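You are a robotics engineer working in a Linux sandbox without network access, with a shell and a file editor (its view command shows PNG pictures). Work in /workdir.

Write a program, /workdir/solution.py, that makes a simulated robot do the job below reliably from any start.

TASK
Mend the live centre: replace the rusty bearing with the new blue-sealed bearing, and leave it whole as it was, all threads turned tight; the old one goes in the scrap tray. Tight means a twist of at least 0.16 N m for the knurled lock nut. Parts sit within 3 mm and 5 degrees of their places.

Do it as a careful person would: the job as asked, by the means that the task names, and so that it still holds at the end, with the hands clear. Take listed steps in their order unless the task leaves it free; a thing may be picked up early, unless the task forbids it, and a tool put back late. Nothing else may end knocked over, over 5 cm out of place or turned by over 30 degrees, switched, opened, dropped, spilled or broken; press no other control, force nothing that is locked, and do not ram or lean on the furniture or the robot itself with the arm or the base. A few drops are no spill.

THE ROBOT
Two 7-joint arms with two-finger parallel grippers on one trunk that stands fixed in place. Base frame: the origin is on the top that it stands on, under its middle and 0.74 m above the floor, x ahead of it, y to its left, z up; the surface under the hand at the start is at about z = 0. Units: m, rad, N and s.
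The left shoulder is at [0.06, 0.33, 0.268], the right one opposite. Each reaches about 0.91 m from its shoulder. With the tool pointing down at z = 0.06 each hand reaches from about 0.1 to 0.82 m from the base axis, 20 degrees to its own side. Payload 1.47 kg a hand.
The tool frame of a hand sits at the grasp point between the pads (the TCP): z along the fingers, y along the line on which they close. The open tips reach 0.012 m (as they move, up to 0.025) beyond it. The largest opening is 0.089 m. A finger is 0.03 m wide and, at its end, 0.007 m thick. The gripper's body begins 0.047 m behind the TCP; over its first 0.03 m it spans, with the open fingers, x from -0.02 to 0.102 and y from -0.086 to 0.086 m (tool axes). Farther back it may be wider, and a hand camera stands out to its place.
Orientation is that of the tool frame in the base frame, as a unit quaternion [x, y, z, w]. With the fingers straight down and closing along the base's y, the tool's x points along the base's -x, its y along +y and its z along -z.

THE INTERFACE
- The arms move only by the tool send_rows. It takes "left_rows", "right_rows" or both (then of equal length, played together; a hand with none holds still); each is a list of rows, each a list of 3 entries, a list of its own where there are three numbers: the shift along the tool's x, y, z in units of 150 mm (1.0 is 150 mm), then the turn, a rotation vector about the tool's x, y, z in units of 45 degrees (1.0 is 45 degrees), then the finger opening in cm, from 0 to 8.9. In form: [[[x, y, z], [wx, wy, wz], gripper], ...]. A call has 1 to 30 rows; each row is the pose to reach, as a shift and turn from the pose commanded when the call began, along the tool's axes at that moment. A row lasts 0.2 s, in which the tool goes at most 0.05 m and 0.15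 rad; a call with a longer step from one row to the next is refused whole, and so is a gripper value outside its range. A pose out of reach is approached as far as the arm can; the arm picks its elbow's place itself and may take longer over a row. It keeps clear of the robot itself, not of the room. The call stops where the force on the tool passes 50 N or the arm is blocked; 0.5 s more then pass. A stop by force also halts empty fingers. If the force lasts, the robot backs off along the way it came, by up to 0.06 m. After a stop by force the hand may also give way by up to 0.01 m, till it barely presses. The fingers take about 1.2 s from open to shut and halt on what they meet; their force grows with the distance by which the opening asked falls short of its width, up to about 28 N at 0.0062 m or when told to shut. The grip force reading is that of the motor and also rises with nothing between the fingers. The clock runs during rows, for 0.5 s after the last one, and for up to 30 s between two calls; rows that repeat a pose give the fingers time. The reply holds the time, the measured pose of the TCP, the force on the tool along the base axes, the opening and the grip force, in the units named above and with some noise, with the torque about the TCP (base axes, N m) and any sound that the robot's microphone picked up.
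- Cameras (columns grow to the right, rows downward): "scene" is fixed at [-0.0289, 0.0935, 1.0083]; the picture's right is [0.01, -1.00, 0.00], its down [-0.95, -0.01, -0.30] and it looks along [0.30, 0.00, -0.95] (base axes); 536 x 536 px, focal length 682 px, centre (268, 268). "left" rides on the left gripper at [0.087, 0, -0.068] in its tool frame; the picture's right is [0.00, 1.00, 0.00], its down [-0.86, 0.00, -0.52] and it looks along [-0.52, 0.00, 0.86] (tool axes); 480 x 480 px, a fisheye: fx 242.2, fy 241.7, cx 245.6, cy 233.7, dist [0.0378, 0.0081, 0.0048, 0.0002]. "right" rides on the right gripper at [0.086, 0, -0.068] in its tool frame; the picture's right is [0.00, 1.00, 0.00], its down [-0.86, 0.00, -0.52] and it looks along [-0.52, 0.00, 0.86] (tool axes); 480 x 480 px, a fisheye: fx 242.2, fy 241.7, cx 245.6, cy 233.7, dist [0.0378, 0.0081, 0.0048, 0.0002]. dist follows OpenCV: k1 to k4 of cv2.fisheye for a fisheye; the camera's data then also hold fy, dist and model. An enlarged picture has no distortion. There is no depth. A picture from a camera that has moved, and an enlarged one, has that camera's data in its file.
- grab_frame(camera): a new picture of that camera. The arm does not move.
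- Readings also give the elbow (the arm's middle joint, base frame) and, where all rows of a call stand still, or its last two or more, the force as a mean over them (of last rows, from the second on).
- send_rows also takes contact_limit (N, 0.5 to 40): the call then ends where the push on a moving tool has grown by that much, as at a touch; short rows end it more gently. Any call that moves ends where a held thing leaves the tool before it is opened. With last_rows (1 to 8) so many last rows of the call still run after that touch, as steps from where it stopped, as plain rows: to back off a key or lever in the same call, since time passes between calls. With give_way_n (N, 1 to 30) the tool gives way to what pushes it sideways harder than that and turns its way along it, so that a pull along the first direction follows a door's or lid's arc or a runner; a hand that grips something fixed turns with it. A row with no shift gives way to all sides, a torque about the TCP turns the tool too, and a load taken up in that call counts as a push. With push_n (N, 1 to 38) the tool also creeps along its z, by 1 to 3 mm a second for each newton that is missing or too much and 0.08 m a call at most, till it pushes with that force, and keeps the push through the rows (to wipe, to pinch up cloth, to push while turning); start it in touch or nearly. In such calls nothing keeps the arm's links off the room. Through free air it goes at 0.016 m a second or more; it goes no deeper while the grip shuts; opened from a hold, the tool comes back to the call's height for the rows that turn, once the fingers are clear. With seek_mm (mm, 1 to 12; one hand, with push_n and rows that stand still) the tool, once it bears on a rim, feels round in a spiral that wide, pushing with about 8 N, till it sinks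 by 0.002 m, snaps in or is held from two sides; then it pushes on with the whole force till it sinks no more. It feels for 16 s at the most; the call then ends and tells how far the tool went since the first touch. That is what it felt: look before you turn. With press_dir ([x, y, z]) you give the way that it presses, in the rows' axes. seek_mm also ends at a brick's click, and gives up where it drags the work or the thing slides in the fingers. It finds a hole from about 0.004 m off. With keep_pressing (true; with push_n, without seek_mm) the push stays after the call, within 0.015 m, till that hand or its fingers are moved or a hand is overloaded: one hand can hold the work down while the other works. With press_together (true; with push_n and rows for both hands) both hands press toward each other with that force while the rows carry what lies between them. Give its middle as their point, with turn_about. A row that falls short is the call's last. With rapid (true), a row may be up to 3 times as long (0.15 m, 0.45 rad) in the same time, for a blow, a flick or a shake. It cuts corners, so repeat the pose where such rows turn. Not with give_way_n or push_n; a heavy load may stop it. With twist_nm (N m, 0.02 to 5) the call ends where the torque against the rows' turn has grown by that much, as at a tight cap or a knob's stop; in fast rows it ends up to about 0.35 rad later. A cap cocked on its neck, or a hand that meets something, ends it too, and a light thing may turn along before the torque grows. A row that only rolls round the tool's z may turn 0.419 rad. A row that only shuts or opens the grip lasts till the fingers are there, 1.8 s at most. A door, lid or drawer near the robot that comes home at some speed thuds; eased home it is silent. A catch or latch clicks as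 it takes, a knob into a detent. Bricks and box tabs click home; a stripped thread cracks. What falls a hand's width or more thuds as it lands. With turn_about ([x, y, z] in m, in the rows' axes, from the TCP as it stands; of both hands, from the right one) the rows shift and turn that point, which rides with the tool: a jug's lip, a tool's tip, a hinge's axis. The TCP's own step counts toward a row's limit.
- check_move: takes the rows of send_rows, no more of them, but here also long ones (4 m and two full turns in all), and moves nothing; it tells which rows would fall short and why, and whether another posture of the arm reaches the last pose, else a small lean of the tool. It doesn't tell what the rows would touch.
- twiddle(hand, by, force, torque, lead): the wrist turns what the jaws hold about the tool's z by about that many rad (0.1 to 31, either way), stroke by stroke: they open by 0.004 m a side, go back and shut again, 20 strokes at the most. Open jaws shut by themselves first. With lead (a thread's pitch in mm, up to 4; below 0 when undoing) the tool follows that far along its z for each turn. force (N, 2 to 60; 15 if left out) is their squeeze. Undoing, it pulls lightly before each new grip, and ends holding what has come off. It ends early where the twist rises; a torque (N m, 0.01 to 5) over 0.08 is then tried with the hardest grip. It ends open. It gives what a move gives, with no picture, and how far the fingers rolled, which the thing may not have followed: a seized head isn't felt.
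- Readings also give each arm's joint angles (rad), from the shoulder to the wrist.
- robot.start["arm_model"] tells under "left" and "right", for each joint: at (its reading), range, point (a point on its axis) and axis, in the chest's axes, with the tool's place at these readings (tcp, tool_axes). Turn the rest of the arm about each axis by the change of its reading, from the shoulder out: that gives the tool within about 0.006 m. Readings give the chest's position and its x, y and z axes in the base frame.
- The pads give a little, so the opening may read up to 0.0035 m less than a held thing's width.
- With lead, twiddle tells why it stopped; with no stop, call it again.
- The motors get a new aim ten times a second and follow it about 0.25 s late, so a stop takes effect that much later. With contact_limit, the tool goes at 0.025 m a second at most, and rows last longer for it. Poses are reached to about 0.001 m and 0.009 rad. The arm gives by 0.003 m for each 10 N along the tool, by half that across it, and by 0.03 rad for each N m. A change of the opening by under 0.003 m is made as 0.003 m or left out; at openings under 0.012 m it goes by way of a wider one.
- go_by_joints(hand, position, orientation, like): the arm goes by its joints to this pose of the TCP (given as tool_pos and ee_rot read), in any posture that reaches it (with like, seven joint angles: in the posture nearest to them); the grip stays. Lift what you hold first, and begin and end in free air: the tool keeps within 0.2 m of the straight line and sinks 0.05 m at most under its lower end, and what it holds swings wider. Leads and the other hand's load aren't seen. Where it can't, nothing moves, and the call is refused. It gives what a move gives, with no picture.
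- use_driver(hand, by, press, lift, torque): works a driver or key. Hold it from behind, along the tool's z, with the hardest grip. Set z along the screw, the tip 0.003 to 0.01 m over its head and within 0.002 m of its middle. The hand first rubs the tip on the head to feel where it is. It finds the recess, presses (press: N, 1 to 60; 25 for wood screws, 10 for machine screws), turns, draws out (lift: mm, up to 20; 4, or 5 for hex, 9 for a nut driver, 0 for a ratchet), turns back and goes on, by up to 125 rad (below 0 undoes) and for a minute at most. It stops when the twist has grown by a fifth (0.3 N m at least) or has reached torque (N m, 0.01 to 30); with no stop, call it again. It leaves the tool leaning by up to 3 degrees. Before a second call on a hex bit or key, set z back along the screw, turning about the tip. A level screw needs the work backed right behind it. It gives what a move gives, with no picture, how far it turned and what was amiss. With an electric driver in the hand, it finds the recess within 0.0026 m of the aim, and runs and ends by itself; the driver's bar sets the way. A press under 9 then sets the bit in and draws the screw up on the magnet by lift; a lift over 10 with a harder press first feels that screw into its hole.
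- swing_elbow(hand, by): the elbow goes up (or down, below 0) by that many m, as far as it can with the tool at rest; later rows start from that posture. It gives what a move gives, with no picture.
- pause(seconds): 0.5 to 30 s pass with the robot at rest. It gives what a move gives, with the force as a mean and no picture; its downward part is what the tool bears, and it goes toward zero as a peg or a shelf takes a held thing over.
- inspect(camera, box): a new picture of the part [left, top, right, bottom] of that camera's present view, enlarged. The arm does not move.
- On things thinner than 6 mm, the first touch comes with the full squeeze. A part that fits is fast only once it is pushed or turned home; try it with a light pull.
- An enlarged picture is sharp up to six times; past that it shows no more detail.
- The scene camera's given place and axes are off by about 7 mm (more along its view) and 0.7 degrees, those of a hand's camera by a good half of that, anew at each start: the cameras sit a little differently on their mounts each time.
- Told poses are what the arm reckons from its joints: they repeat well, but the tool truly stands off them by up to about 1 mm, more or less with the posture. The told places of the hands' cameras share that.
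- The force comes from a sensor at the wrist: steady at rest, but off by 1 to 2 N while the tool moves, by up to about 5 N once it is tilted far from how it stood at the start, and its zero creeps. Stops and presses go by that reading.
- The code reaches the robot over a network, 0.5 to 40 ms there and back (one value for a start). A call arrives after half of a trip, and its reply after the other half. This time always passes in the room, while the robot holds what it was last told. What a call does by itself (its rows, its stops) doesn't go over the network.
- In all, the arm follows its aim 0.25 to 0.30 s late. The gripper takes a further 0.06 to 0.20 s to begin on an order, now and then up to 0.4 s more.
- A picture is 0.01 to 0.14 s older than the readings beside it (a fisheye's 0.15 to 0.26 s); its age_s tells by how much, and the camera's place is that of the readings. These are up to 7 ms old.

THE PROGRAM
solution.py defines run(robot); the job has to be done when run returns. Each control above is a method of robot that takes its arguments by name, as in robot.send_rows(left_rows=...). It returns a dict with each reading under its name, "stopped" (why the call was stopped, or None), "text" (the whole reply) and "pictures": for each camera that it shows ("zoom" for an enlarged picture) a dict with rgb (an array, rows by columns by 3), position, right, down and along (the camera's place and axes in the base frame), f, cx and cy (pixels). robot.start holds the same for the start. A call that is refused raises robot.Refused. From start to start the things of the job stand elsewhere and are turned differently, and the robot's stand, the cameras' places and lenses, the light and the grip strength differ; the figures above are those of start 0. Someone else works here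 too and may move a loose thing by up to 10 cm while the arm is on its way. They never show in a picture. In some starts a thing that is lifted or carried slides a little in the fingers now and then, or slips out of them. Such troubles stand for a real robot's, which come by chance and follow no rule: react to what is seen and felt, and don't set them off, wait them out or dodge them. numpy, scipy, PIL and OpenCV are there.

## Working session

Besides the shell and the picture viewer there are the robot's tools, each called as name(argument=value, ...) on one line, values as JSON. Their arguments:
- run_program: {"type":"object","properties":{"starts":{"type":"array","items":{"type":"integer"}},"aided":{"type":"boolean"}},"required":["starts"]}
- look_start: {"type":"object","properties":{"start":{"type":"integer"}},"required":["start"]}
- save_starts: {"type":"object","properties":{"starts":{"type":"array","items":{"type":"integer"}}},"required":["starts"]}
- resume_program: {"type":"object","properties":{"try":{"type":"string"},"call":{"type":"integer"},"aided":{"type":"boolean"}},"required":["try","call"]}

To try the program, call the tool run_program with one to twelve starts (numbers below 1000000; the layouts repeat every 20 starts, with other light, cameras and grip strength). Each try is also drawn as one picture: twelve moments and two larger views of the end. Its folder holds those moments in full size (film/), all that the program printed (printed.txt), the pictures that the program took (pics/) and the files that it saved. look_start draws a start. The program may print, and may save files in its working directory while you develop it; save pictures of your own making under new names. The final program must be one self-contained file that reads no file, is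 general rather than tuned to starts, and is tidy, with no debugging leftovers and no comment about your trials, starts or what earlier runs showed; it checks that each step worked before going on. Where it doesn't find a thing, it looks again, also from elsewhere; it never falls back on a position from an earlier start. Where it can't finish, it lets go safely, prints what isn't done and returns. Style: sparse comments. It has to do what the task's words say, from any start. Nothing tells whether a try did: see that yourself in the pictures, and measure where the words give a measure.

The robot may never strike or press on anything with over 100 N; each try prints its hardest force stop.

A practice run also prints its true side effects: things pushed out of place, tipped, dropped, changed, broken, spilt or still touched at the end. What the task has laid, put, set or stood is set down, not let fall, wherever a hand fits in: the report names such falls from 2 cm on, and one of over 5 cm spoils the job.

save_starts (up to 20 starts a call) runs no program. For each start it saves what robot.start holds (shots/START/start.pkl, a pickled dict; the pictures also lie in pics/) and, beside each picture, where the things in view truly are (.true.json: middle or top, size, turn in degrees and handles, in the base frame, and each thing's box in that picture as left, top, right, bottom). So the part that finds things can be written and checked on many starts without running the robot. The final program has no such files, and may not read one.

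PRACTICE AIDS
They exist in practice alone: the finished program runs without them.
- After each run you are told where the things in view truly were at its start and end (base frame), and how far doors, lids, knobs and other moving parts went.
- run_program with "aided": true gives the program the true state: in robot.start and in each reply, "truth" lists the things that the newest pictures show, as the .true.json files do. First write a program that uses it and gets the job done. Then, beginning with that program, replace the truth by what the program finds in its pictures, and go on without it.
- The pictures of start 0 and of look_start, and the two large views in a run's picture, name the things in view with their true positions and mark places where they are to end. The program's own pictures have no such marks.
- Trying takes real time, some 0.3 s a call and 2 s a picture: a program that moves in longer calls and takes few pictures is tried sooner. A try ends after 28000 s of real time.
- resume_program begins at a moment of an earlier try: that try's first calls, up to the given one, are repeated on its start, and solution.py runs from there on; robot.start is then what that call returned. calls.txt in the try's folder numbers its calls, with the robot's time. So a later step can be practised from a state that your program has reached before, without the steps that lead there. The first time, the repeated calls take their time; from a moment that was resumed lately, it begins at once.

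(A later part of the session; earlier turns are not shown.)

```bash
cd /workdir; cat dev/p2.py
```

```text
# ---------------------------------------------------------------- the things of the job

SPINDLE_TOP = 0.0885
PITCH = 0.00175
YAWS = rz(np.arange(16) * np.pi / 8)


def distance(points, solid):
    """Distance to a box or cylinder given as (middle, axes, half sizes, radius about its z)."""
    middle, frame, half, radius = solid
    out = abs((points - middle) @ frame) - half
    across = np.linalg.norm(np.maximum(out[..., :2], 0), axis=-1) + np.minimum(out[..., :2].max(-1), 0) - radius
    outside = np.hypot(np.maximum(across, 0), np.maximum(out[..., 2], 0))
    return outside + np.minimum(np.maximum(across, out[..., 2]), 0)


def rod(start, end, radius):
    start, end = np.array(start, float), np.array(end, float)
    frame = Rotation.align_vectors([unit(end - start)], [UP])[0].as_matrix()
    return (start + end) / 2, frame, np.array([0, 0, np.linalg.norm(end - start) / 2]), radius


@dataclass(eq=False)
class Box:
    """A slab, or a tray if its floor lies below its height."""
    name: str
    half: np.ndarray
    height: float
    floor: float
    colour: str
    probes: list
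    ground: str = 'bench'
    base: np.ndarray = None
    frame: np.ndarray = None
    reversible = False

    @property
    def size(self):
        return np.linalg.norm(self.half)

    def solid(self):
        return self.base + self.height / 2 * UP, self.frame, np.array([*self.half, self.height / 2]), 0.0

    def gap(self, points):
        hollow = self.base + (self.floor + 1) * UP, self.frame, np.array([*self.half - 0.004, 1]), 0.0
        return np.maximum(distance(points, self.solid()), -distance(points, hollow))

    def covers(self, points):
        return (abs((points - self.base) @ self.frame)[..., :2] < self.half).all(-1)

    def attitudes(self, fallen):
        return np.zeros((18, 3)), rz(np.arange(18) * np.pi / 18)

    def facing(self, bases, frames, eye):
        return bases, frames

    def outskirts(self, bases, frames, view):
        rim = ring(1, count=20)
        rim = rim / abs(rim).max(1, keepdims=True) * [*self.half + 0.016, 0]
        points = bases[:, None] + rim @ frames.transpose(0, 2, 1)
        return points + self.height * UP * (dot(points - bases[:, None], view.eye - points) < 0)[..., None]

    def edges(self, view, base, frame):
        side = np.repeat(frame @ rz(np.arange(4) * np.pi / 2), 16, 0)
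        half = np.repeat([self.half, self.half[::-1]] * 2, 16, 0)
        outward, along = side[:, :, 0], side[:, :, 1]
        points = base + half[:, :1] * outward + half[:, 1:] * np.tile(np.linspace(-0.88, 0.88, 16), 4)[:, None] * along
        points += self.height * UP * (dot(view.eye - points, outward) < 0)[:, None]
        return [(view, points, outward, along, self.colour, np.ones(len(points), bool))]


@dataclass(eq=False)
class Part:
    """A round part. Its circles are (radius, height, colour, colour inside or outside, near or far arc or all)."""
    name: str
    radius: float
    height: float
    seat: float
    hold: float
    circles: list
    probes: list
    ground: str = 'bench blue red'
    base: np.ndarray = None
    frame: np.ndarray = None

    @property
    def size(self):
        return np.hypot(self.radius, self.height / 2)

    @property
    def reversible(self):
        return self.height < 2 * self.radius

    @property
    def shoulder(self):
        """The height at which fingertips astride the spindle come to rest on the part."""
        return min(self.height, 0.0767)

    def rest(self, tilt):
        """The height of the middle over the ground."""
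        return self.radius * abs(np.sin(tilt)) + self.height / 2 * np.cos(tilt)

    def solid(self):
        middle = self.base + self.height / 2 * self.frame[:, 2]
        return middle, self.frame, np.array([0, 0, self.height / 2]), self.radius

    def gap(self, points):
        return distance(points, self.solid())

    def attitudes(self, fallen):
        """Ways to stand, lean or lie over a spot: the places of the base and the axes."""
        frames = np.concatenate([YAWS[:1], *[YAWS @ ry(tilt) for tilt in (0.35, 0.65, np.pi / 2) if fallen]])
        return self.rest(np.arccos(frames[:, 2, 2:])) * UP - self.height / 2 * frames[:, :, 2], frames

    def facing(self, bases, frames, eye):
        """The same poses with the part's x turned to the eye, and its top too if both ends are alike."""
        axes = frames[:, :, 2]
        flip = (dot(eye - bases, axes) < self.height / 2)[:, None] & self.reversible
        bases, axes = bases + self.height * flip * axes, np.where(flip, -axes, axes)
        sides = unit(np.cross(axes, eye - bases))
        return bases, np.stack([np.cross(sides, axes), sides, axes], -1)

    def outskirts(self, bases, frames, view):
        sight = view.eye - bases - self.height / 2 * frames[:, :, 2]
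        margin = 0.0015 + 3 * np.linalg.norm(sight, axis=1)[:, None, None] / view.picture['f']
        rim = ring(1, count=16)
        ends = -np.sign(np.outer(dot(sight, frames[:, :, 2]), rim[:, 0]))[..., None]
        outline = (self.radius + margin) * rim + (self.height / 2 + ends * (self.height / 2 + margin)) * UP
        return bases[:, None] + outline @ frames.transpose(0, 2, 1)

    def edges(self, view, base, frame):
        radial = ring(1, count=48) @ frame.T
        found = []
        for radius, height, colour, side, arc in self.circles:
            points = base + radius * radial + height * frame[:, 2]
            seen = arc * dot(radial, unit(view.eye - points)) > (0.08 if arc else -1)
            found.append((view, points, side * radial, np.cross(frame[:, 2], radial), colour, seen))
        return found


def bearing(name, radius, height, seat, colour, inner, outer):
    circles = [(outer, height - 0.0003, colour, 1, 0), (inner, height - 0.0003, colour, -1, 0)]
    probes = [(colour, ring((inner + outer) / 2, height)), ('not-' + colour, ring(inner - 0.003, height, 6)),
              ('not-' + colour, ring(radius, height))]
    return Part(name, radius, height, seat, 0.0275, circles, probes)


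def sleeve(name, radius, height, seat, hold, colour, bore, shine, more=()):
    circles = [(radius, height - 0.0005, colour, 1, -1), (radius, 0.0005, colour, 1, 1),
               (bore, height - 0.0005, colour, -1, 1), (bore, 0.0005, colour, -1, -1), *more]
    wall = max((radius + bore) / 2, radius - 0.003)
    probes = [(f'{colour} {shine}', ring(wall, height - 0.001)), (colour, ring(wall, 0.002, 8, 2.0))]
    return Part(name, radius, height, seat, hold, circles, probes)


def make_things():
    slab = lattice([-0.053, -0.035, -0.012, 0.012, 0.035, 0.053], [-0.035, -0.018, 0.0, 0.018, 0.035], [0.014])
    slab = slab.reshape(-1, 3)
    slab = slab[(np.hypot(slab[:, 0], slab[:, 1]) > 0.033) & (abs(slab[:, 0] * slab[:, 1]) < 0.0015)]
    plate = Box('plate', np.array([0.06, 0.0415]), 0.014, 0.014, 'blue', [('blue', slab)])
    tub = lattice([-0.058, -0.03, 0, 0.03, 0.058], [-0.043, -0.022, 0, 0.022, 0.043], [0.027]).reshape(-1, 3)
    tray = Box('scrap tray', np.array([0.065, 0.05]), 0.028, 0.004, 'red', [('red', tub)])
    cone = Part('cone head', 0.026, 0.089, 0.032, 0.05,
                [(0.026, 0.054, 'grey', 1, 1), (0.026, 0.036, 'dark', -1, 1), (0.026, 0.031, 'dark', 1, 1),
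                 (0.006, 0.089, 'grey', 1, -1)],
                [('steel glare', ring(0.004, 0.086, 8)), ('line', ring(0.026, 0.0335, 10, 0.9)),
                 ('steel bench', np.vstack([ring(0.012, 0.078, 6), ring(0.021, 0.062, 6)]))])
    nut = sleeve('lock nut', 0.0148, 0.013, 0.077, 0.0275, 'black', 0.006, 'steel',
                 [(0.0146, 0.013, 'grey', 1, 1), (0.0065, 0.013, 'grey', -1, -1)])
    nut.probes = [('black steel', ring(0.0115, 0.013)),
                  ('black', np.vstack([ring(0.0145, 0.005, 6, 0.9), ring(-0.003, 0.013, 3, 1.0)]))]
    red = bearing('red bearing', 0.0175, 0.011, 0.066, 'red', 0.01, 0.0153)
    spacer = sleeve('spacer', 0.015, 0.018, 0.048, 0.029, 'brass', 0.0103, 'glare')
    rusty = sleeve('rusty bearing', 0.021, 0.012, 0.036, 0.0275, 'rust', 0.01, '')
    blue = bearing('blue bearing', 0.021, 0.012, 0.036, 'blue', 0.0125, 0.0183)
    spindle = Part('spindle', 0.016, SPINDLE_TOP, 0.0, 0.0, [], [])
    return plate, tray, spindle, cone, nut, red, spacer, rusty, blue


def vote(views, votes, thing, bases, frames):
    return np.sort([scan(view, thing, bases, frames) for view in views], 0)[-votes:].mean(0)


def polish(views, votes, part, base, frame):
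    """Lets a part that may be propped up on something drift in place and tilt to where it scores best."""
    noise = np.random.default_rng(0).normal(size=(2, 1500, 3)) * (np.arange(1500) > 0)[:, None]
    for spread in (0.008, 0.006, 0.004, 0.002, 0.001):
        frames = turn(spread / part.size * noise[0]) @ frame
        bases = base + part.height / 2 * (frame[:, 2] - frames[:, :, 2]) + spread * noise[1]
        score = vote(views, votes, part, bases, frames)
        base, frame = bases[np.argmax(score)], frames[np.argmax(score)]
    (base,), (frame,) = part.facing(base[None], frame[None], base + 9 * UP)
    return score.max(), base, frame


def search(views, thing, others, middle, reach, step, votes=1, fallen=False):
    """Scans round a place for a thing. Returns up to four finds (score, base, axes), by the best views' votes."""
    step *= 3 if isinstance(thing, Box) else 1
    across = np.arange(-reach, reach, step)
    spots = lattice(middle[0] + across, middle[1] + across, [0.0])[:, :, 0]
    tinted = [view.shows(thing.probes[0][0], spots + thing.height / 2 * UP) > 0.5 for view in views]
    spots = spots[maximum_filter(np.any(tinted, 0), int(1.4 * thing.size / step))]
    for other in others:
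        if isinstance(other, Box) and isinstance(thing, Part):
            spots[other.covers(spots), 2] = other.floor

    def room(height):
        return np.min([np.ones(len(spots)), *[other.gap(spots + height * UP) for other in others]], 0)[:, None]

    shifts, frames = thing.attitudes(fallen)
    leaning = abs(frames[:, 2, 2] - 0.5) < 0.49
    spot, attitude = np.nonzero((room(0.01) > 0.003) & ~(leaning & (room(thing.size + 0.001) > thing.size)))
    bases, frames = spots[spot] + shifts[attitude], frames[attitude]
    score = vote(views, votes, thing, bases, frames) - 0.04 * leaning[attitude]
    finds = []
    while len(finds) < 4 and score.max(initial=0) > 0.2:
        best = np.argmax(score)
        near = np.linalg.norm(spots[spot] - spots[spot[best]], axis=1) < 0.03
        alike = near & (attitude == attitude[best]) & (score > score[best] - 0.03)
        finds.append((score[best], bases[alike].mean(0), frames[best]))
        score[near] = 0
    return finds
```

```bash
cd /workdir; cat dev/p3.py
```

```text
# ---------------------------------------------------------------- the arms

UPPER, FORE, WRIST = np.array([[0.0525, 0, 0.293], [-0.0775, 0, 0.3425], [-0.076, 0, 0.2468]])
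TIP = 0.025
WIDEST = 0.089


class Trouble(Exception):
    """The job cannot go on."""


class Mishap(Exception):
    """A step went wrong and may be tried again."""


class Bump(Exception):
    """The hand was stopped on a way that seemed free."""


class Link:
    """Passes calls on to the robot, keeps its newest readings and ends a job that runs on and on."""

    def __init__(self, robot):
        self.robot, self.readings, self.calls_left = robot, dict(robot.start), 1500

    def __call__(self, control, **arguments):
        self.calls_left -= 1
        if self.calls_left == 0:
            raise Trouble('too many attempts')
        reply = getattr(self.robot, control)(**arguments)
        self.readings.update(reply)
        return reply


class Arm:
    def __init__(self, link, name):
        self.link, self.name = link, name
        self.sign = -1 if name == 'left' else 1
        model = link.readings['arm_model'][name]
        self.shoulder = np.add(link.readings['chest position'], model['point'][0])
        self.limits = np.array(model['range']).T
        self.pos, self.rot = self.pose()
        self.opening = min(float(self.read('grip_width')), WIDEST)
        self.mount = np.zeros(6)
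        self.held = self.grip = None

    def read(self, name):
        return np.array(self.link.readings[f'{self.name}_{name}'])

    def pose(self):
        return self.read('tool_pos'), Rotation.from_quat(self.read('ee_rot')).as_matrix()

    def posture(self, pos, rot):
        """The joint angles that reach the poses with the elbow upright, or NaN."""
        upper, fore = np.linalg.norm(UPPER), np.linalg.norm(FORE)
        crank, kink = np.arctan2(UPPER[0], UPPER[2]), np.arctan2(FORE[0], FORE[2])
        along = rot[..., 2]
        ahead = unit(np.cross(np.cross(UP, pos - self.shoulder), along))
        for _ in range(8):
            wrist = pos - WRIST[2] * along - WRIST[0] * ahead - self.shoulder
            cosine = (dot(wrist, wrist) - upper ** 2 - fore ** 2) / (2 * upper * fore)
            bend = np.arccos(np.clip(cosine, -1, 1))
            heading = np.arctan2(wrist[..., 1], wrist[..., 0])
            lean = np.arccos(unit(wrist)[..., 2]) - crank - np.arctan2(fore * np.sin(bend), upper + fore * cosine)
            forearm = rz(heading) @ ry(lean + bend + crank - kink)
            side = unit(np.cross(forearm[..., 2], along))
            before, ahead = ahead, np.cross(side, along)
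        x, y, z = np.moveaxis((along[..., None, :] @ forearm)[..., 0, :], -1, 0)
        roll = np.arctan2(-dot(side, rot[..., 0]), -dot(ahead, rot[..., 0]))
        joints = np.stack([self.sign * heading, lean, 0 * lean, bend + crank - kink, self.sign * np.arctan2(y, x),
                           np.arccos(np.clip(z, -1, 1)), self.sign * roll], -1)
        return np.where(((cosine < 0.97) & (dot(before, ahead) > 0.999))[..., None], joints, np.nan)

    def effort(self, joints):
        slack = np.minimum(joints - self.limits[0], self.limits[1] - joints)
        cost = (np.maximum(1.5 - 10 * slack, 0) ** 2).sum(-1) + 200 * (slack.min(-1) < 0.02)
        return np.nan_to_num(cost, nan=np.inf)

    def chain(self, joints):
        """The places of elbow, wrist and tool, and the tool's axes."""
        q = np.moveaxis(np.nan_to_num(joints), -1, 0)
        upper = rz(self.sign * q[0]) @ ry(q[1]) @ rz(self.sign * q[2])
        fore = upper @ ry(q[3])
        last = fore @ rz(self.sign * q[4]) @ ry(q[5])
        elbow = self.shoulder + upper @ UPPER
        wrist = elbow + fore @ FORE
        return elbow, wrist, wrist + last @ WRIST, last @ rz(self.sign * q[6] + np.pi)

    def spheres(self, joints, opening):
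        """Middles and radii of balls that cover the hand's load, the fingertips, the rest of the hand and the arm."""
        elbow, wrist, pos, rot = self.chain(joints)
        half = opening / 2
        load = (*self.grip[0], self.held.radius) if self.held else (0, 0, 0, 0)
        hand = [load, *[(x, s * (half + 0.004), 0.017, 0.007) for x in (-0.009, 0.009) for s in (-1, 1)],
                *[(0, s * y, z, r) for s in (-1, 1) for y, z, r in
                  ((half + 0.008, -0.008, 0.016), (half + 0.02, -0.045, 0.022), (0.035, -0.08, 0.034))],
                (0.055, 0, -0.09, 0.022), (0.1, 0, -0.083, 0.028), (-0.04, 0, -0.092, 0.024),
                (0, 0, -0.14, 0.042), (0, 0, -0.2, 0.045), (0, 0, -0.26, 0.045)]
        hand = np.array(hand)
        middles = pos[..., None, :] + hand[:, :3] @ np.swapaxes(rot, -1, -2)
        links = np.stack([wrist + share * (elbow - wrist) for share in (0, 0.33, 0.67, 1)], -2)
        return np.concatenate([middles, links], -2), np.concatenate([hand[:, 3], [0.06, 0.06, 0.07, 0.08]])

    def gap(self, points):
        joints = [self.shoulder, *self.chain(self.read('joint angles'))[:3]]
        return np.min([distance(points, rod(*ends, 0.0)) for ends in zip(joints, joints[1:])], 0) - 0.125

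    def rows(self, poses):
        return [[(self.rot.T @ (pos - self.pos) / 0.15).tolist(),
                 (Rotation.from_matrix(self.rot.T @ rot).as_rotvec() / (np.pi / 4)).tolist(), float(100 * opening)]
                for pos, rot, opening in poses]

    def is_at(self, pos, rot):
        at, axes = self.pose()
        return np.linalg.norm(at - pos) < 0.005 and Rotation.from_matrix(rot.T @ axes).magnitude() < 0.04

    def grips(self, part):
        return abs(self.read('grip_width') - 2 * part.radius + 0.001) < 0.004

    def check_hold(self):
        if self.held and not self.opening and not self.grips(self.held):
            part, self.held = self.held, None
            part.base = self.pos
            raise Mishap(f'the {part.name} has slipped out')

    def follow(self, poses, **options):
        """Plays poses (place, axes, opening) and keeps track of the commanded one. Returns whether all were reached."""
        reply = self.link('send_rows', **{f'{self.name}_rows': self.rows(poses)}, **options)
        pos, rot, self.opening = poses[-1]
        arrived = not reply['stopped'] and self.is_at(pos, rot)
        at, axes = self.pose()
        if arrived and 'push_n' not in options:
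            self.pos, self.rot = pos, rot
        elif 'measured' in (reply['stopped'] or '') or np.linalg.norm((at - pos)[:2]) > 0.0015:
            self.pos, self.rot = at, axes
        else:
            self.pos = pos + UP * (at - pos)
            self.rot = rz(Rotation.from_matrix(axes @ rot.T).as_rotvec()[2]) @ rot
        self.check_hold()
        return arrived

    def line(self, pos, rot=None, step=0.03, **options):
        rot = self.rot if rot is None else rot
        way = Rotation.from_matrix(rot @ self.rot.T).as_rotvec()
        count = int(max(np.linalg.norm(pos - self.pos) / step, np.linalg.norm(way) / 0.14)) + 1
        poses = [(self.pos + share * (pos - self.pos), turn(share * way) @ self.rot, self.opening)
                 for share in np.arange(1, count + 1) / count]
        return all(self.follow(poses[k:k + 30], **options) for k in range(0, count, 30))

    def still(self, count=2, opening=None, **options):
        return self.follow([(self.pos, self.rot, self.opening if opening is None else opening)] * count, **options)

    def can_play(self, poses):
        reply = self.link('check_move', **{f'{self.name}_rows': self.rows(poses)})
        return 'every row is in reach' in reply['text']

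    def swing(self, pos, rot):
        try:
            reply = self.link('go_by_joints', hand=self.name, position=pos.tolist(),
                              orientation=Rotation.from_matrix(rot).as_quat().tolist(),
                              like=self.posture(pos, rot).tolist())
        except self.link.robot.Refused:
            return False
        arrived = not reply['stopped'] and self.is_at(pos, rot)
        self.pos, self.rot = (pos, rot) if arrived else self.pose()
        self.check_hold()
        if 'force' in (reply['stopped'] or ''):
            raise Bump
        return arrived

    def look(self):
        time.sleep(0.25)
        return View(self.link('grab_frame', camera=self.name)['pictures'][self.name], self.pose(), self.mount)

    def zoom(self, view, middle, radius):
        """An enlarged picture of a ball that lies in the present view."""
        half = np.clip(view.picture['f'] * radius / np.linalg.norm(middle - view.eye), 30, 170)
        size = view.picture['rgb'].shape[0]
        column, row = np.clip(view.project(middle), half, size - half - 1)
        box = [int(edge) for edge in (column - half, row - half, column + half, row + half)]
        picture = self.link('inspect', camera=self.name, box=box)['pictures']['zoom']
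        return View(picture, view.tool, self.mount, view.bench)


# ---------------------------------------------------------------- the room

class Room:
    """The space over the bench. A cell is free if the bench was seen through it, or if nothing could hold it up."""
    CELL, TALLEST = 0.01, 0.28

    def __init__(self, middle, arms):
        across = np.arange(-0.6, 0.6, self.CELL)
        self.cells = lattice(middle[0] + across, middle[1] + across, np.arange(0.005, self.TALLEST + 0.02, self.CELL))
        self.free = self.cells[..., 2] > self.TALLEST
        for foot in (np.zeros(3), *[arm.shoulder for arm in arms]):
            self.free |= np.linalg.norm((self.cells - foot)[..., :2], axis=-1) < 0.16
        self.field = None
        self.floor = lattice(middle[0] + 2 * across, middle[1] + 2 * across, [0.0])[:, :, 0]
        self.bench = np.zeros(self.floor.shape[:2], np.uint8)
        self.walls = []
        self.solids = [rod([0, 0, 0], [0, 0, 0.04], 0.05), rod([0, 0, 0.04], [-0.2, 0, 0.8], 0.022),
                       (np.array([-0.022, 0, 0.09]), np.eye(3), np.array([0.098, 0.025, 0.015]), 0.0)]
        for arm in arms:
            self.solids += [rod(arm.shoulder * [1, 1, 0], arm.shoulder, 0.05),
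                            rod(arm.shoulder - 0.07 * UP, arm.shoulder + 0.05 * UP, 0.07)]

    def add_view(self, view):
        self.bench |= view.shows('bench', self.floor) > 0.5
        if view.picture.get('model') == 'fisheye':
            hidden = self.cells[~self.free]
            self.free[~self.free] = (view.shows('open', hidden) > 0.5) & ~view.behind_hand(hidden)
            self.field = None

    def account_for(self, solid):
        self.free |= distance(self.cells[:, :, :1], solid) < 0.02
        self.field = None

    def raise_walls(self, plate, arms):
        """Where the bench is last seen on either side, a wall may stand; so may one well behind the plate."""
        seen = self.floor[cv2.morphologyEx(self.bench, cv2.MORPH_OPEN, np.ones((3, 3), np.uint8)) > 0]
        side, back = plate.frame[:, 0], plate.frame[:, 1] * np.sign(plate.frame[:, 1] @ plate.base)
        walls = [(way, (seen @ way).max(initial=-9) + 0.03) for way in (side, -side)] + [(back, plate.base @ back + 0.53)]
        self.walls = [(way, max(offset, *[arm.shoulder @ way + 0.18 for arm in arms])) for way, offset in walls]

    def gap(self, points):
        if self.field is None:
            free = self.free | (distance_transform_edt(np.logical_or.accumulate(self.free, axis=2)) > 6)
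            self.field = self.CELL * (distance_transform_edt(free) - distance_transform_edt(~free) - 0.5)
        index = (points - self.cells[0, 0, 0]) / self.CELL
        gap = map_coordinates(self.field, np.moveaxis(index, -1, 0), order=1, mode='nearest')
        gap = gap + np.maximum(points[..., 2] - self.cells[0, 0, -1, 2], 0)
        return np.min([gap - 0.012, *[distance(points, solid) for solid in self.solids],
                       *[offset - points @ way - 0.08 for way, offset in self.walls]], 0)


class Pilot:
    """Moves an arm clear of the room, of the other arm and of the things on the bench."""

    def __init__(self, arm, other, room, things):
        self.arm, self.other, self.room, self.things = arm, other, room, things
        self.bumps = 0

    def strain(self, joints, opening, spare=()):
        """A cost that is 0 with room to spare and 1 where a centimetre of margin is missing."""
        middles, radii = self.arm.spheres(joints, opening)
        things = [thing for thing in self.things if thing.base is not None and thing not in (self.arm.held, *spare)]
        gap = np.min([obstacle.gap(middles) for obstacle in (self.room, self.other, *things)], 0)
        gap[..., 5:] = np.minimum(gap[..., 5:], middles[..., 5:, 2])
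        return self.arm.effort(joints) + (np.maximum(1.2 + 100 * (radii - gap), 0) ** 2).sum(-1)

    def cost(self, places, rots, opening, spare=()):
        return self.strain(self.arm.posture(places, rots), opening, spare)

    def turning_cost(self, places, rots, angle, opening, spare):
        joints = self.arm.posture(places, rz(np.linspace(0, angle, 7))[:, None] @ rots)
        return self.strain(joints, opening, spare).max(0) + 1000 * (np.ptp(joints[..., 6], axis=0) > np.pi)

    def travel(self, pos, rot):
        """Takes the lowest way that seems clear; after a bump, a high one."""
        arm, routes = self.arm, []
        if arm.is_at(pos, rot):
            return arm.line(pos, rot)
        for height in (0, 0.17, 0.2, 0.25, 0.33, 0.42):
            stops = [(np.append(at[:2], height), axes) for at, axes in ((arm.pos, arm.rot), (pos, rot))
                     if at[2] < height - 0.01] + [(pos, rot)]
            joints = [arm.read('joint angles'), *[arm.posture(*stop) for stop in stops]]
            path = np.concatenate([np.linspace(*leg, 30)[1:] for leg in zip(joints, joints[1:])])
            strain = self.strain(path, arm.opening)
            routes.append((strain.max() + strain.mean() + height * (1 + bool(arm.held) - 10 * self.bumps), stops))
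        routes.sort(key=lambda route: route[0])
        try:
            return any(all(arm.swing(*stop) for stop in stops)
                       for cost, stops in routes[:3] if cost < min(routes[0][0] + 3, 1e6))
        except Bump:
            self.bumps = 1
            return False

    def hover(self, places, rots, lift, opening, extra=0.0, spare=()):
        """Goes to where the hand can come straight forward to the best of the given poses. Returns its index."""
        arm = self.arm
        behind = places - lift * rots[:, :, 2]
        joints = arm.posture(behind, rots)
        cost = self.cost(places, rots, opening, spare) + self.strain(joints, opening, spare) + extra
        cost = cost + 0.05 * np.nan_to_num(abs(joints - arm.read('joint angles')).max(-1))
        for best in np.argsort(cost)[:8]:
            if (cost[best] < 100 and self.travel(behind[best], rots[best])
                    and arm.can_play([(places[best], rots[best], arm.opening)])):
                return best
        raise Mishap('the hand cannot get there')
```

```bash
cd /workdir; cat dev/p4.py
```

```text
# ---------------------------------------------------------------- the job

HOVER = 0.112
STROKE = 2.5
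QUARTER = np.pi / 2
TIGHT = 0.16
PITCHES = [0, -0.2, 0.2, -0.4, 0.4, -0.55, 0.55, -0.7, 0.7, -0.85, 0.85]
HEADINGS = np.arange(6) * np.pi / 3
FLAT = np.array([1.0, 1.0, 0.0])


def pick_poses(part, pitches):
    """Tool poses that take a part across its axis with the ends of the pads, and how awkward each is."""
    axis = part.frame[:, 2]
    tilt = np.arccos(min(axis[2], 1))
    yaws, shifts, foot = YAWS, np.zeros(len(YAWS)), part.base + (part.hold - TIP) * UP
    if tilt > 0.1:
        yaws = rz(np.arctan2(axis[1], axis[0]) + np.repeat([0, np.pi], 5))
        shifts, foot = np.tile([0, -0.006, 0.006, -0.011, 0.011], 2), part.solid()[0] - 0.65 * part.rest(tilt) * UP
    rots = (yaws[:, None] @ DOWN @ ry(np.array(pitches, float))).reshape(-1, 3, 3)
    shifts, slope = np.repeat(shifts, len(pitches)), rots[:, 2, :1]
    foot = foot + shifts[:, None] * unit(axis * FLAT) + UP * (0.015 * abs(slope) - 0.016 * slope ** 2)
    square = -rots[:, :, 2] @ axis
    skew = np.arccos(np.minimum(abs(square) if part.reversible else square, 1))
    places = foot - TIP * rots[:, :, 2] + 0.016 * slope * rots[:, :, 0]
    return places, rots, tilt + skew + abs(slope[:, 0]) / 2 + 40 * abs(shifts)


def put_poses(grip, bases, frames):
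    rots = frames @ grip[1].T
    return bases - rots @ grip[0], rots


class Job:
    def __init__(self, robot):
        self.link = Link(robot)
        self.arms = [Arm(self.link, name) for name in ('left', 'right')]
        self.things = make_things()
        self.plate, self.tray, self.spindle, self.cone, self.nut, self.red, self.spacer, self.rusty, self.blue = self.things
        self.stack = [self.spindle, self.rusty, self.spacer, self.red, self.nut, self.cone]
        self.arm = self.room = self.pilot = None
        self.zooms, self.blocked = [], []
        self.centred = False

    def steps(self):
        yield 'find the live centre', self.survey
        for part in (self.cone, self.nut, self.red, self.spacer):
            yield f'take off the {part.name}', lambda part=part: self.persist(self.take_off, part)
        yield 'put the rusty bearing in the scrap tray', lambda: self.persist(self.scrap, self.rusty)
        for part in (self.blue, self.spacer, self.red, self.nut, self.cone):
            yield f'fit the {part.name}', lambda part=part: self.persist(self.fit_on, part)

    # Finding things

    def others(self, thing):
        return [other for other in (self.things if isinstance(thing, Part) else (self.plate, self.tray))
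                if other.base is not None and other is not thing]

    def spot(self, thing, views, middle, reach, step=0.0025, least=0.48):
        finds = [find for view in views for find in search([view], thing, self.others(thing), middle, reach, step)]
        score, base, frame = max(finds, key=lambda find: find[0], default=(0, None, None))
        if score > least:
            thing.base, thing.frame = base, frame
        return score > least

    def glance(self):
        scene = View(self.link('grab_frame', camera='scene')['pictures']['scene'])
        return [scene, *[arm.look() for arm in self.arms]]

    def survey(self):
        pictures = self.link.readings['pictures']
        views = [View(pictures['scene']), *[View(pictures[arm.name], arm.pose()) for arm in self.arms]]
        for roll in (0.9, 0.9, 0.9, None):
            if self.spot(self.plate, views, [0.25, 0], 0.8):
                break
            if roll is None:
                raise Trouble('the live centre is not to be seen')
            for arm in self.arms:
                arm.line(arm.pos + 0.03 * UP, rz(-roll * arm.sign * np.sign(arm.read('joint angles')[6])) @ arm.rot)
            views = self.glance()
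        self.room = Room(self.plate.base, self.arms)
        self.take_in(views)
        self.choose_arm()
        self.calibrate()

    def take_in(self, views):
        for view in views:
            self.room.add_view(view)
        self.set_axis(self.plate.base)
        for thing in (self.tray, self.blue):
            self.spot(thing, views, self.plate.base, 0.5)
        for thing in (self.plate, self.tray, self.blue):
            if thing.base is not None:
                self.room.account_for(thing.solid())
        self.room.raise_walls(self.plate, self.arms)

    def choose_arm(self):
        """Takes the arm that reaches everything most easily and moves the other one out of its way."""
        places = [thing.base for thing in (self.plate, self.tray, self.blue) if thing.base is not None]

        def effort(arm):
            ranges = np.linalg.norm((places - arm.shoulder)[:, :2], axis=1)
            awkward = (ranges - 0.42) ** 2 + 5 * np.maximum(abs(ranges - 0.45) - 0.21, 0)
            return arm.effort(arm.posture(*pick_poses(self.rusty, [0])[:2])).min() + awkward.sum()

        self.arm, idle = sorted(self.arms, key=effort)
        self.pilot = Pilot(self.arm, idle, self.room, self.things)
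        pilot = Pilot(idle, self.arm, self.room, self.things)
        headings = rz(np.linspace(-1.75, 1.75, 15))
        spots = np.repeat(idle.shoulder * FLAT + headings @ [0.33, 0, 0.48], len(YAWS), 0)
        rots = np.tile(YAWS @ DOWN, (len(headings), 1, 1))
        joints = idle.posture(spots, rots)
        middles, radii = idle.spheres(joints, idle.opening)
        gap = np.min([distance(middles, rod(self.arm.shoulder + 0.2 * UP, place + 0.45 * UP, 0.0)) for place in places], 0)
        nearness = (np.maximum(0.45 + radii - gap, 0) ** 2).sum(-1)
        pilot.hover(spots, rots, 0.0, idle.opening, 5 * nearness)

    def tour(self, middle, headings, radius, height):
        """Yields views of a place from those of the headings that the hand can get to."""
        places = middle * FLAT + rz(headings) @ [radius, 0, height]
        rots = rz(headings + np.pi) @ DOWN
        joints = self.arm.posture(places, rots)
        cost = self.pilot.strain(joints, self.arm.opening)
        order = [k for k in np.argsort(joints[:, 6]) if cost[k] < np.clip(np.sort(cost)[1] + 0.1, 2, 10)]
        gaps = abs(joints[order, 6] - self.arm.read('joint angles')[6])
        for k in order[::-1] if order and gaps[-1] < gaps[0] else order:
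            if self.pilot.travel(places[k], rots[k]):
                view = self.arm.look()
                self.room.add_view(view)
                yield view

    def calibrate(self):
        """Finds the spindle's axis, and with it how the hand's camera sits on its mount."""
        arm, plate = self.arm, self.plate
        views = []
        for view in self.tour(plate.base, np.linspace(-1.75, 1.75, 5), 0.15, 0.34):
            views.append(view)
            self.zooms.append(arm.zoom(view, plate.base + 0.04 * UP, 0.1))
        if not self.spot(plate, views, plate.base, 0.1):
            raise Trouble('the live centre is not to be seen from above')
        self.take_in(views)
        for view in self.tour(plate.base, np.arange(5) * np.pi * 0.4, 0.0, 0.17):
            self.zooms.append(arm.zoom(view, plate.base + 0.04 * UP, 0.095))
        if self.fit_mount(0.02, (0.012, 0.008, 0.005, 0.003, 0.0015, 0.0015)) < 0.4:
            raise Trouble('the live centre does not look as it should')
        for view in views:
            view.remount(arm.mount)
        self.take_in(views)

    def fit_mount(self, doubt, reaches):
        arm, plate = self.arm, self.plate

        def model(x):
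            base = np.array([x[6], x[7], 0.0])
            for zoom in self.zooms:
                zoom.remount(x[:6])
            return [edge for zoom in self.zooms for edge in plate.edges(zoom, base, rz(x[8]) @ plate.frame)
                    + self.cone.edges(zoom, base + self.cone.seat * UP, np.eye(3))]

        spread = np.array([0.004] * 3 + [0.008] * 3 + [doubt, doubt, 0.2])
        x, share = fit(model, [*arm.mount, *plate.base[:2], 0], spread, reaches)
        arm.mount, plate.frame = x[:6], rz(x[8]) @ plate.frame
        self.set_axis(np.array([x[6], x[7], 0.0]))
        return share

    def set_axis(self, base):
        self.plate.base = base
        for part in self.stack:
            part.base, part.frame = base + part.seat * UP, np.eye(3)

    def confirm(self, thing):
        """Looks whether a thing still stands upright in its place, and measures that in an enlarged picture."""
        view = self.arm.look()
        zoom = self.arm.zoom(view, thing.solid()[0], thing.size + 0.03)
        if not self.spot(thing, [view, zoom], thing.base, 0.025, 0.001, 0.7 if thing is self.tray else 0.4):
            return False
        x, share = fit(lambda x: thing.edges(zoom, thing.base + [x[0], x[1], 0], rz(x[2]) @ thing.frame), np.zeros(3),
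                       np.array([0.01, 0.01, 0.2 if thing is self.tray else 1e-4]), (0.006, 0.003, 0.0015, 0.001))
        thing.base, thing.frame = thing.base + [x[0], x[1], 0], rz(x[2]) @ thing.frame
        return share > 0.35

    def hunt(self, thing):
        """Looks all round for a thing that may have moved or fallen, and closely at whatever may be it."""
        last, thing.base = self.plate.base if thing.base is None else thing.base, None
        others = self.others(thing)
        for middle in (last, self.plate.base, *self.plate.base + ring(0.22, count=4)):
            views = list(self.tour(middle, HEADINGS, 0.1, 0.3))
            for score, base, frame in search(views, thing, others, middle, 0.5, 0.004, 2, True) if views else ():
                centre = base + thing.height / 2 * frame[:, 2]
                if score > 0.3 and self.room.gap(centre[None] + 0.1 * UP) > 0 and self.examine(thing, centre, frame):
                    return
                others.append(replace(self.spindle, base=centre * FLAT, radius=0.008))
        raise Trouble(f'the {thing.name} is not to be found')

    def examine(self, thing, middle, frame):
        zooms = []
        for headings, radius, height in ((HEADINGS, 0.095, 0.22), (HEADINGS + 0.5, 0.175, 0.33)):
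            if len(zooms) < 4:
                zooms += [self.arm.zoom(view, middle, thing.size + 0.05)
                          for view in self.tour(middle, headings, radius - thing.size, height)]
        if len(zooms) < 2:
            return False
        finds = search(zooms, thing, self.others(thing), middle, 0.01 + thing.size / 2, 0.0015, 4, True)[:1]
        finds.append((0.0, middle - thing.height / 2 * frame[:, 2], frame))
        if thing.reversible and finds[0][0] < 0.7:
            finds = [polish(zooms, 4, thing, *find[1:]) for find in finds]
        score, base, frame = max(finds, key=lambda find: find[0])
        if score > 0.47:
            thing.base, thing.frame = base, frame
        return score > 0.47

    # Handling parts

    def lower(self, pos, guarded=0.035, limit=5, step=0.003):
        """Goes forward to a place, the last part of the way by feel. Returns how far short of it the hand stopped."""
        arm = self.arm
        way = arm.rot[:, 2]
        if (pos - arm.pos) @ way < guarded or arm.line(pos - guarded * way):
            arm.line(pos, step=step, contact_limit=limit)
        return (pos - arm.pose()[0]) @ way

    def rise(self, height):
        if height > self.arm.pos[2] + 0.002:
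            self.arm.line(self.arm.pos - self.arm.rot[:, 2] * (height - self.arm.pos[2]), step=0.015)

    def take(self, part, pos):
        arm = self.arm
        if self.lower(pos, max(part.height, 2 * part.radius * (1 - part.frame[2, 2])) + 0.012) > 0.003:
            self.blocked.append((pos, arm.rot))
            raise Mishap(f'the fingers met something on the way to the {part.name}')
        arm.still(opening=0.0)
        if not arm.grips(part):
            raise Mishap(f'the {part.name} is not between the fingers')
        (base,), (frame,) = part.facing(part.base[None], part.frame[None], arm.pos + arm.rot @ [0.3, 0, -1])
        arm.held, self.centred = part, False
        arm.grip = arm.rot.T @ (base - arm.pos) * [1, 0, 1], arm.rot.T @ frame

    def centre(self, part):
        """Grips a standing part again after a quarter turn, which leaves it in the middle of the hand."""
        arm = self.arm
        first = arm.pose()[0]
        arm.opening = 2 * part.radius + 0.012
        arm.follow([(arm.pos, arm.rot, arm.opening), *self.roll(QUARTER)])
        arm.still(opening=0.0)
        second, rot = arm.pose()
        arm.grip, self.centred = (np.array([(first - second) @ rot[:, 0], 0, arm.grip[0][2]]), arm.rot.T), True

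    def release(self):
        arm, part = self.arm, self.arm.held
        pos, rot = arm.pose()
        part.base, part.frame = pos + rot @ arm.grip[0], np.eye(3)
        arm.held = None
        arm.still(opening=2 * part.radius + 0.014)
        self.rise(max(HOVER, part.base[2] + part.height) + part.hold)

    def pull_off(self, part):
        arm = self.arm
        arm.still(1, 2 * part.radius + 0.016)
        places, rots, _ = pick_poses(part, [0])
        lift = max(HOVER - part.base[2], 0.02)
        best = self.pilot.hover(places, rots, max(lift, part.height - part.hold + 0.035), arm.opening, spare=self.stack)
        self.take(part, places[best])
        self.stack.remove(part)
        if not arm.line(places[best] + lift * UP, step=0.005):
            self.release()
            raise Mishap(f'the {part.name} does not come off')

    def hover_to_pick(self, part):
        """Returns where the hand has to go forward to, and whether it has room for a quarter turn there."""
        places, rots, awkward = pick_poses(part, PITCHES)
        turning = self.pilot.turning_cost(places, rots, QUARTER, 2 * part.radius + 0.012, [part]) + 100 * awkward
        extra = np.where(turning < 1, turning, 4 + 3 * awkward)
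        for place, rot in self.blocked:
            extra = extra + 15 * np.exp(-np.linalg.norm(places - place, axis=1) / 0.006 - abs(rots - rot).max((1, 2)) / 0.4)
        best = self.pilot.hover(places, rots, HOVER, self.arm.opening, extra, [part])
        return places[best], turning[best] < 1

    def pick_up(self, part):
        self.arm.still(1, 2 * part.radius + 0.024)
        if part.base is None:
            self.hunt(part)
        elif part.frame[2, 2] > 0.99:
            self.hover_to_pick(part)
            if not self.confirm(part):
                self.hunt(part)
        place, roomy = self.hover_to_pick(part)
        self.take(part, place)
        if roomy:
            self.centre(part)
        self.rise(self.arm.pos[2] + HOVER)

    def fetch(self, part):
        if self.arm.held:
            return
        if part not in self.stack:
            self.pick_up(part)
        elif part is self.nut:
            self.unscrew()
        else:
            self.pull_off(part)

    def set_down(self, pos):
        short = self.lower(pos + 0.005 * self.arm.rot[:, 2], 0.03, 4)
        if not 0.0005 < short < 0.018:
            raise Mishap(f'the {self.arm.held.name} was not felt to land')
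        self.release()

    def free_spots(self, part):
        """The best places on the bench for putting a part by, and their costs."""
        spots = self.plate.base + np.concatenate([ring(radius, count=24) for radius in np.arange(0.1, 0.32, 0.03)])
        room = np.min([thing.gap(spots) - 0.03 * (thing is self.cone) for thing in self.others(part)], 0)
        room = np.minimum(room, self.room.gap(spots + 0.01 * UP)) - part.radius - 0.03 * (part is self.cone)
        reach = np.linalg.norm((spots - self.arm.shoulder)[:, :2], axis=1)
        cost = (np.maximum(5 - 100 * room, 0) ** 2 + 10 * np.linalg.norm(spots - self.plate.base, axis=1)
                + 40 * np.maximum(abs(reach - 0.45) - 0.15, 0))
        keep = np.argsort(cost)[:40]
        return spots[keep], cost[keep]

    def park(self, part):
        """Stands a part on the bench. One that is held very askew is set on its rim and left to settle."""
        arm = self.arm
        spots, extra = self.free_spots(part)
        spots, flat = np.repeat(spots, len(YAWS), 0), np.tile(YAWS @ DOWN, (len(spots), 1, 1))
        opening = 2 * part.radius + 0.024
        turning = self.pilot.turning_cost(spots + part.hold * UP, flat, QUARTER, opening, ())
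        extra = extra + np.minimum(turning.reshape(len(extra), -1).min(1), 20)
        axis = arm.grip[1][:, 2]
        skew = np.arctan2(axis[0], -axis[2])
        lean = np.clip(skew - np.clip(skew, -0.45, 0.87), *np.array([-1, 1]) * (0.7 if part.reversible else 0.2))
        rots = flat @ ry(skew - lean)
        places = spots + part.rest(lean) * UP - rots @ (arm.grip[0] + part.height / 2 * axis)
        places[:, 2] = np.maximum(places[:, 2], TIP * np.cos(skew - lean) + 0.015 * abs(np.sin(skew - lean)))
        best = self.pilot.hover(places, rots, HOVER, opening, np.repeat(extra, len(YAWS)))
        self.set_down(places[best])
        part.base = spots[best]

    def take_off(self, part):
        self.fetch(part)
        self.park(part)

    def hover_over_tray(self, part):
        arm, tray = self.arm, self.tray
        leans = np.repeat([0, -0.15, 0.15, -0.3, 0.3, -0.45, 0.45], len(YAWS))
        frames = turn(leans[:, None] * unit(np.cross(UP, tray.base - arm.shoulder))) @ np.tile(YAWS, (7, 1, 1))
        floor = UP * (tray.floor + part.radius * np.sin(abs(leans)))[:, None]
        places, rots = put_poses(arm.grip, tray.base + floor, frames)
        extra = 4 * abs(leans) + 2 * (rots[:, :, 1] @ tray.frame[:, 1]) ** 2
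        return places[self.pilot.hover(places, rots, HOVER, 2 * part.radius + 0.014, extra, [tray])]

    def is_scrapped(self, part):
        return (not self.arm.held and self.tray.base is not None and self.tray.covers(part.base)
                and part.solid()[0][2] < self.tray.floor + part.height)

    def scrap(self, part):
        tray = self.tray
        if self.is_scrapped(part):
            return
        self.fetch(part)
        if self.arm.grip[1][2, 2] > -0.9:
            self.park(part)
            self.pick_up(part)
        if tray.base is None:
            self.hunt(tray)
        self.hover_over_tray(part)
        if not self.confirm(tray):
            self.hunt(tray)
        self.set_down(self.hover_over_tray(part))
        part.base[2] = tray.floor
        if not self.confirm(tray):
            self.hunt(tray)
        if not self.is_scrapped(part):
            raise Mishap(f'the {part.name} is not in the tray')

    def fit_on(self, part):
        self.fetch(part)
        if not self.centred:
            self.park(part)
            self.pick_up(part)
        self.centred = False
        if self.arm.grip[1][2, 2] > -0.998:
            raise Mishap(f'the {part.name} could not be taken from straight above')
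        if part is self.nut:
            self.screw_on()
        else:
            self.slide_on(part)
        self.release()
        if not self.feel_for(part) or abs(part.base[2] - part.seat) > 0.0025:
            raise Mishap(f'the {part.name} does not lie on its seat')

    def slide_on(self, part):
        """Lowers a part over the spindle. Where it catches on a shoulder, feels round for the way on."""
        arm = self.arm
        places, rots = put_poses(arm.grip, self.plate.base + (part.seat - 0.003) * UP, YAWS)
        best = self.pilot.hover(places, rots, HOVER - part.seat + 0.003, 2 * part.radius + 0.014, spare=self.stack)
        seat = places[best]
        for width in (3, 3, 5):
            if self.lower(seat, 1, 8, 0.002) > 0.005:
                arm.still(5, push_n=10, seek_mm=width)
            if arm.pos[2] < seat[2] + 0.009:
                return
            arm.line(seat * FLAT + (arm.pos[2] + 0.005) * UP, rots[best])
        raise Mishap(f'the {part.name} does not go down to its seat')

    def feel_for(self, part):
        """Feels for a part with the fingertips astride the spindle. Returns whether it is there, and notes how high."""
        arm = self.arm
        below = self.plate.base + (part.seat + part.shoulder + TIP - 0.006) * UP
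        lift = SPINDLE_TOP + 0.03 - part.seat
        self.rise(below[2] + lift)
        arm.still(1, 0.024)
        self.stack = [other for other in self.stack if other is not part]
        part.base, part.frame = self.plate.base + SPINDLE_TOP * UP, np.eye(3)
        self.pilot.hover(np.tile(below, (len(YAWS), 1)), YAWS @ DOWN, lift, arm.opening, spare=[*self.stack, part])
        short = self.lower(below, 1)
        self.rise(below[2] + lift)
        part.base[2] = part.seat + short - 0.006
        if short > 0.003:
            self.stack.append(part)
        return short > 0.003

    # The nut

    def roll(self, angle, step=0.418, lead=0.0):
        """Poses that turn the hand about the upright, anticlockwise from above, rising by the lead at each turn."""
        arm = self.arm
        angles = np.linspace(0, angle, int(abs(angle) / step) + 2)[1:]
        return [(arm.pos + lead * a / (2 * np.pi) * UP, rz(a) @ arm.rot, arm.opening) for a in angles]

    def hover_for_nut(self, angle):
        """Goes over the spindle, turned so that the wrist is free for a stroke."""
        arm, nut = self.arm, self.nut
        rots = YAWS @ DOWN
        places = self.plate.base + nut.seat * UP - rots @ (arm.grip[0] if arm.held else nut.hold * UP)
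        turning = self.pilot.turning_cost(places, rots, angle, 0.045, self.stack)
        self.pilot.hover(places, rots, HOVER - nut.seat, 0.045, turning, self.stack)

    def regrip(self, rot, height):
        """Opens the hand, turns it back and shuts it on the nut again. Returns the force and twist while it was open."""
        arm = self.arm
        arm.opening = 2 * self.nut.radius + 0.012
        back = self.roll(Rotation.from_matrix(rot @ arm.rot.T).as_rotvec()[2])
        pos = self.plate.base + (height + self.nut.hold) * UP
        arm.follow([(arm.pos, arm.rot, arm.opening), *back, (pos, rot, arm.opening)])
        zero = arm.read('wrist_force')[2], arm.read('ft_torque')[2]
        arm.still(1, 0.0)
        return zero

    def unscrew(self):
        arm, nut = self.arm, self.nut
        arm.still(1, 2 * nut.radius + 0.014)
        self.hover_for_nut(STROKE)
        start, weight = arm.rot, arm.read('wrist_force')[2]
        self.take(nut, nut.base + nut.hold * UP)
        height, centres = nut.base[2], []
        for stroke in range(26):
            before = arm.pose()[0]
            poses = self.roll(STROKE, 0.418 if stroke else 0.12, PITCH)
            arm.follow([*poses, *[(poses[-1][0] + 0.003 * UP, *poses[-1][1:])] * 3])
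            height = min(height + PITCH * STROKE / (2 * np.pi), SPINDLE_TOP)
            if weight - arm.read('wrist_force')[2] < 3 and arm.line(arm.pos + 0.012 * UP, step=0.002, contact_limit=6):
                self.stack.remove(nut)
                arm.grip = nut.hold * UP, arm.rot.T
                self.fit_mount(1e-6, (0.003, 0.0015, 0.0015))
                self.rise(HOVER + nut.hold)
                return
            # A nut that sits off the hand's axis leads the hand round the spindle's.
            after, rot = arm.pose()
            chord = start[:, 0] - rot[:, 0]
            offset = (after - before) @ chord / (chord @ chord)
            centres.append((before + after + offset * (start[:, 0] + rot[:, 0])) / 2)
            self.set_axis(np.mean(centres[len(centres) // 2:], 0) * FLAT)
            weight, _ = self.regrip(start, height)
        self.release()
        raise Mishap('the lock nut does not come off')

    def screw_on(self):
        arm, nut = self.arm, self.nut
        self.hover_for_nut(-STROKE)
        start, height = arm.rot, SPINDLE_TOP
        self.lower(arm.pos + (SPINDLE_TOP - 0.004 - HOVER) * UP, 1, 4, 0.002)
        for stroke in range(26):
            free = arm.follow(self.roll(-STROKE, 0.418 if stroke else 0.1, PITCH), twist_nm=0.12)
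            height = max(height - free * PITCH * STROKE / (2 * np.pi), nut.seat)
            _, zero = self.regrip(start, height)
            if not free:
                if self.tighten(zero):
                    return
                self.regrip(start, height)
        self.release()
        raise Mishap('the lock nut does not come tight')

    def tighten(self, zero):
        """Turns on in small steps and reads the twist at rest. Returns whether the nut has borne enough of it."""
        most = 0.0
        for _ in range(35):
            self.arm.follow(self.roll(-0.04) * 3)
            most = max(most, self.arm.read('ft_torque')[2] - zero)
            if most > 2 * TIGHT:
                break
        print(f'The lock nut has taken {most:.2f} N m.')
        return most > 1.4 * TIGHT

    # Seeing it through

    def persist(self, step, part):
        for attempt in range(7):
            try:
                if attempt:
                    self.recover(part)
                return step(part)
            except Mishap as mishap:
                print(f'Trying again: {mishap}.')
        raise Trouble(f'the {part.name} could not be handled')

    def recover(self, part):
        """Backs off and, unless the hand still holds the part, finds out where it has got to."""
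        arm, last = self.arm, part.base
        if arm.held:
            self.rise(HOVER + part.hold)
            return
        if not arm.opening:
            arm.still(1, 2 * part.radius + 0.016)
        if not self.feel_for(part):
            part.base = last
            self.hunt(part)

    def withdraw(self):
        """Puts down what the hand may still hold and takes the hand clear."""
        arm = self.arm
        with suppress(Mishap):
            if arm.held:
                self.rise(HOVER + arm.held.hold)
                self.park(arm.held)
        with suppress(Mishap):
            if arm.held:
                arm.line(arm.pos * FLAT, step=0.003, contact_limit=4)
                self.release()
        self.rise(0.22)


def run(robot):
    job = Job(robot)
    steps = list(job.steps())
    try:
        while steps:
            steps[0][1]()
            steps.pop(0)
        print('The live centre is mended.')
    except (Trouble, Mishap, robot.Refused) as trouble:
        print(f'Giving up: {trouble}. Not done: {"; ".join(name for name, _ in steps)}.')
    if job.arm:
        job.withdraw()
```

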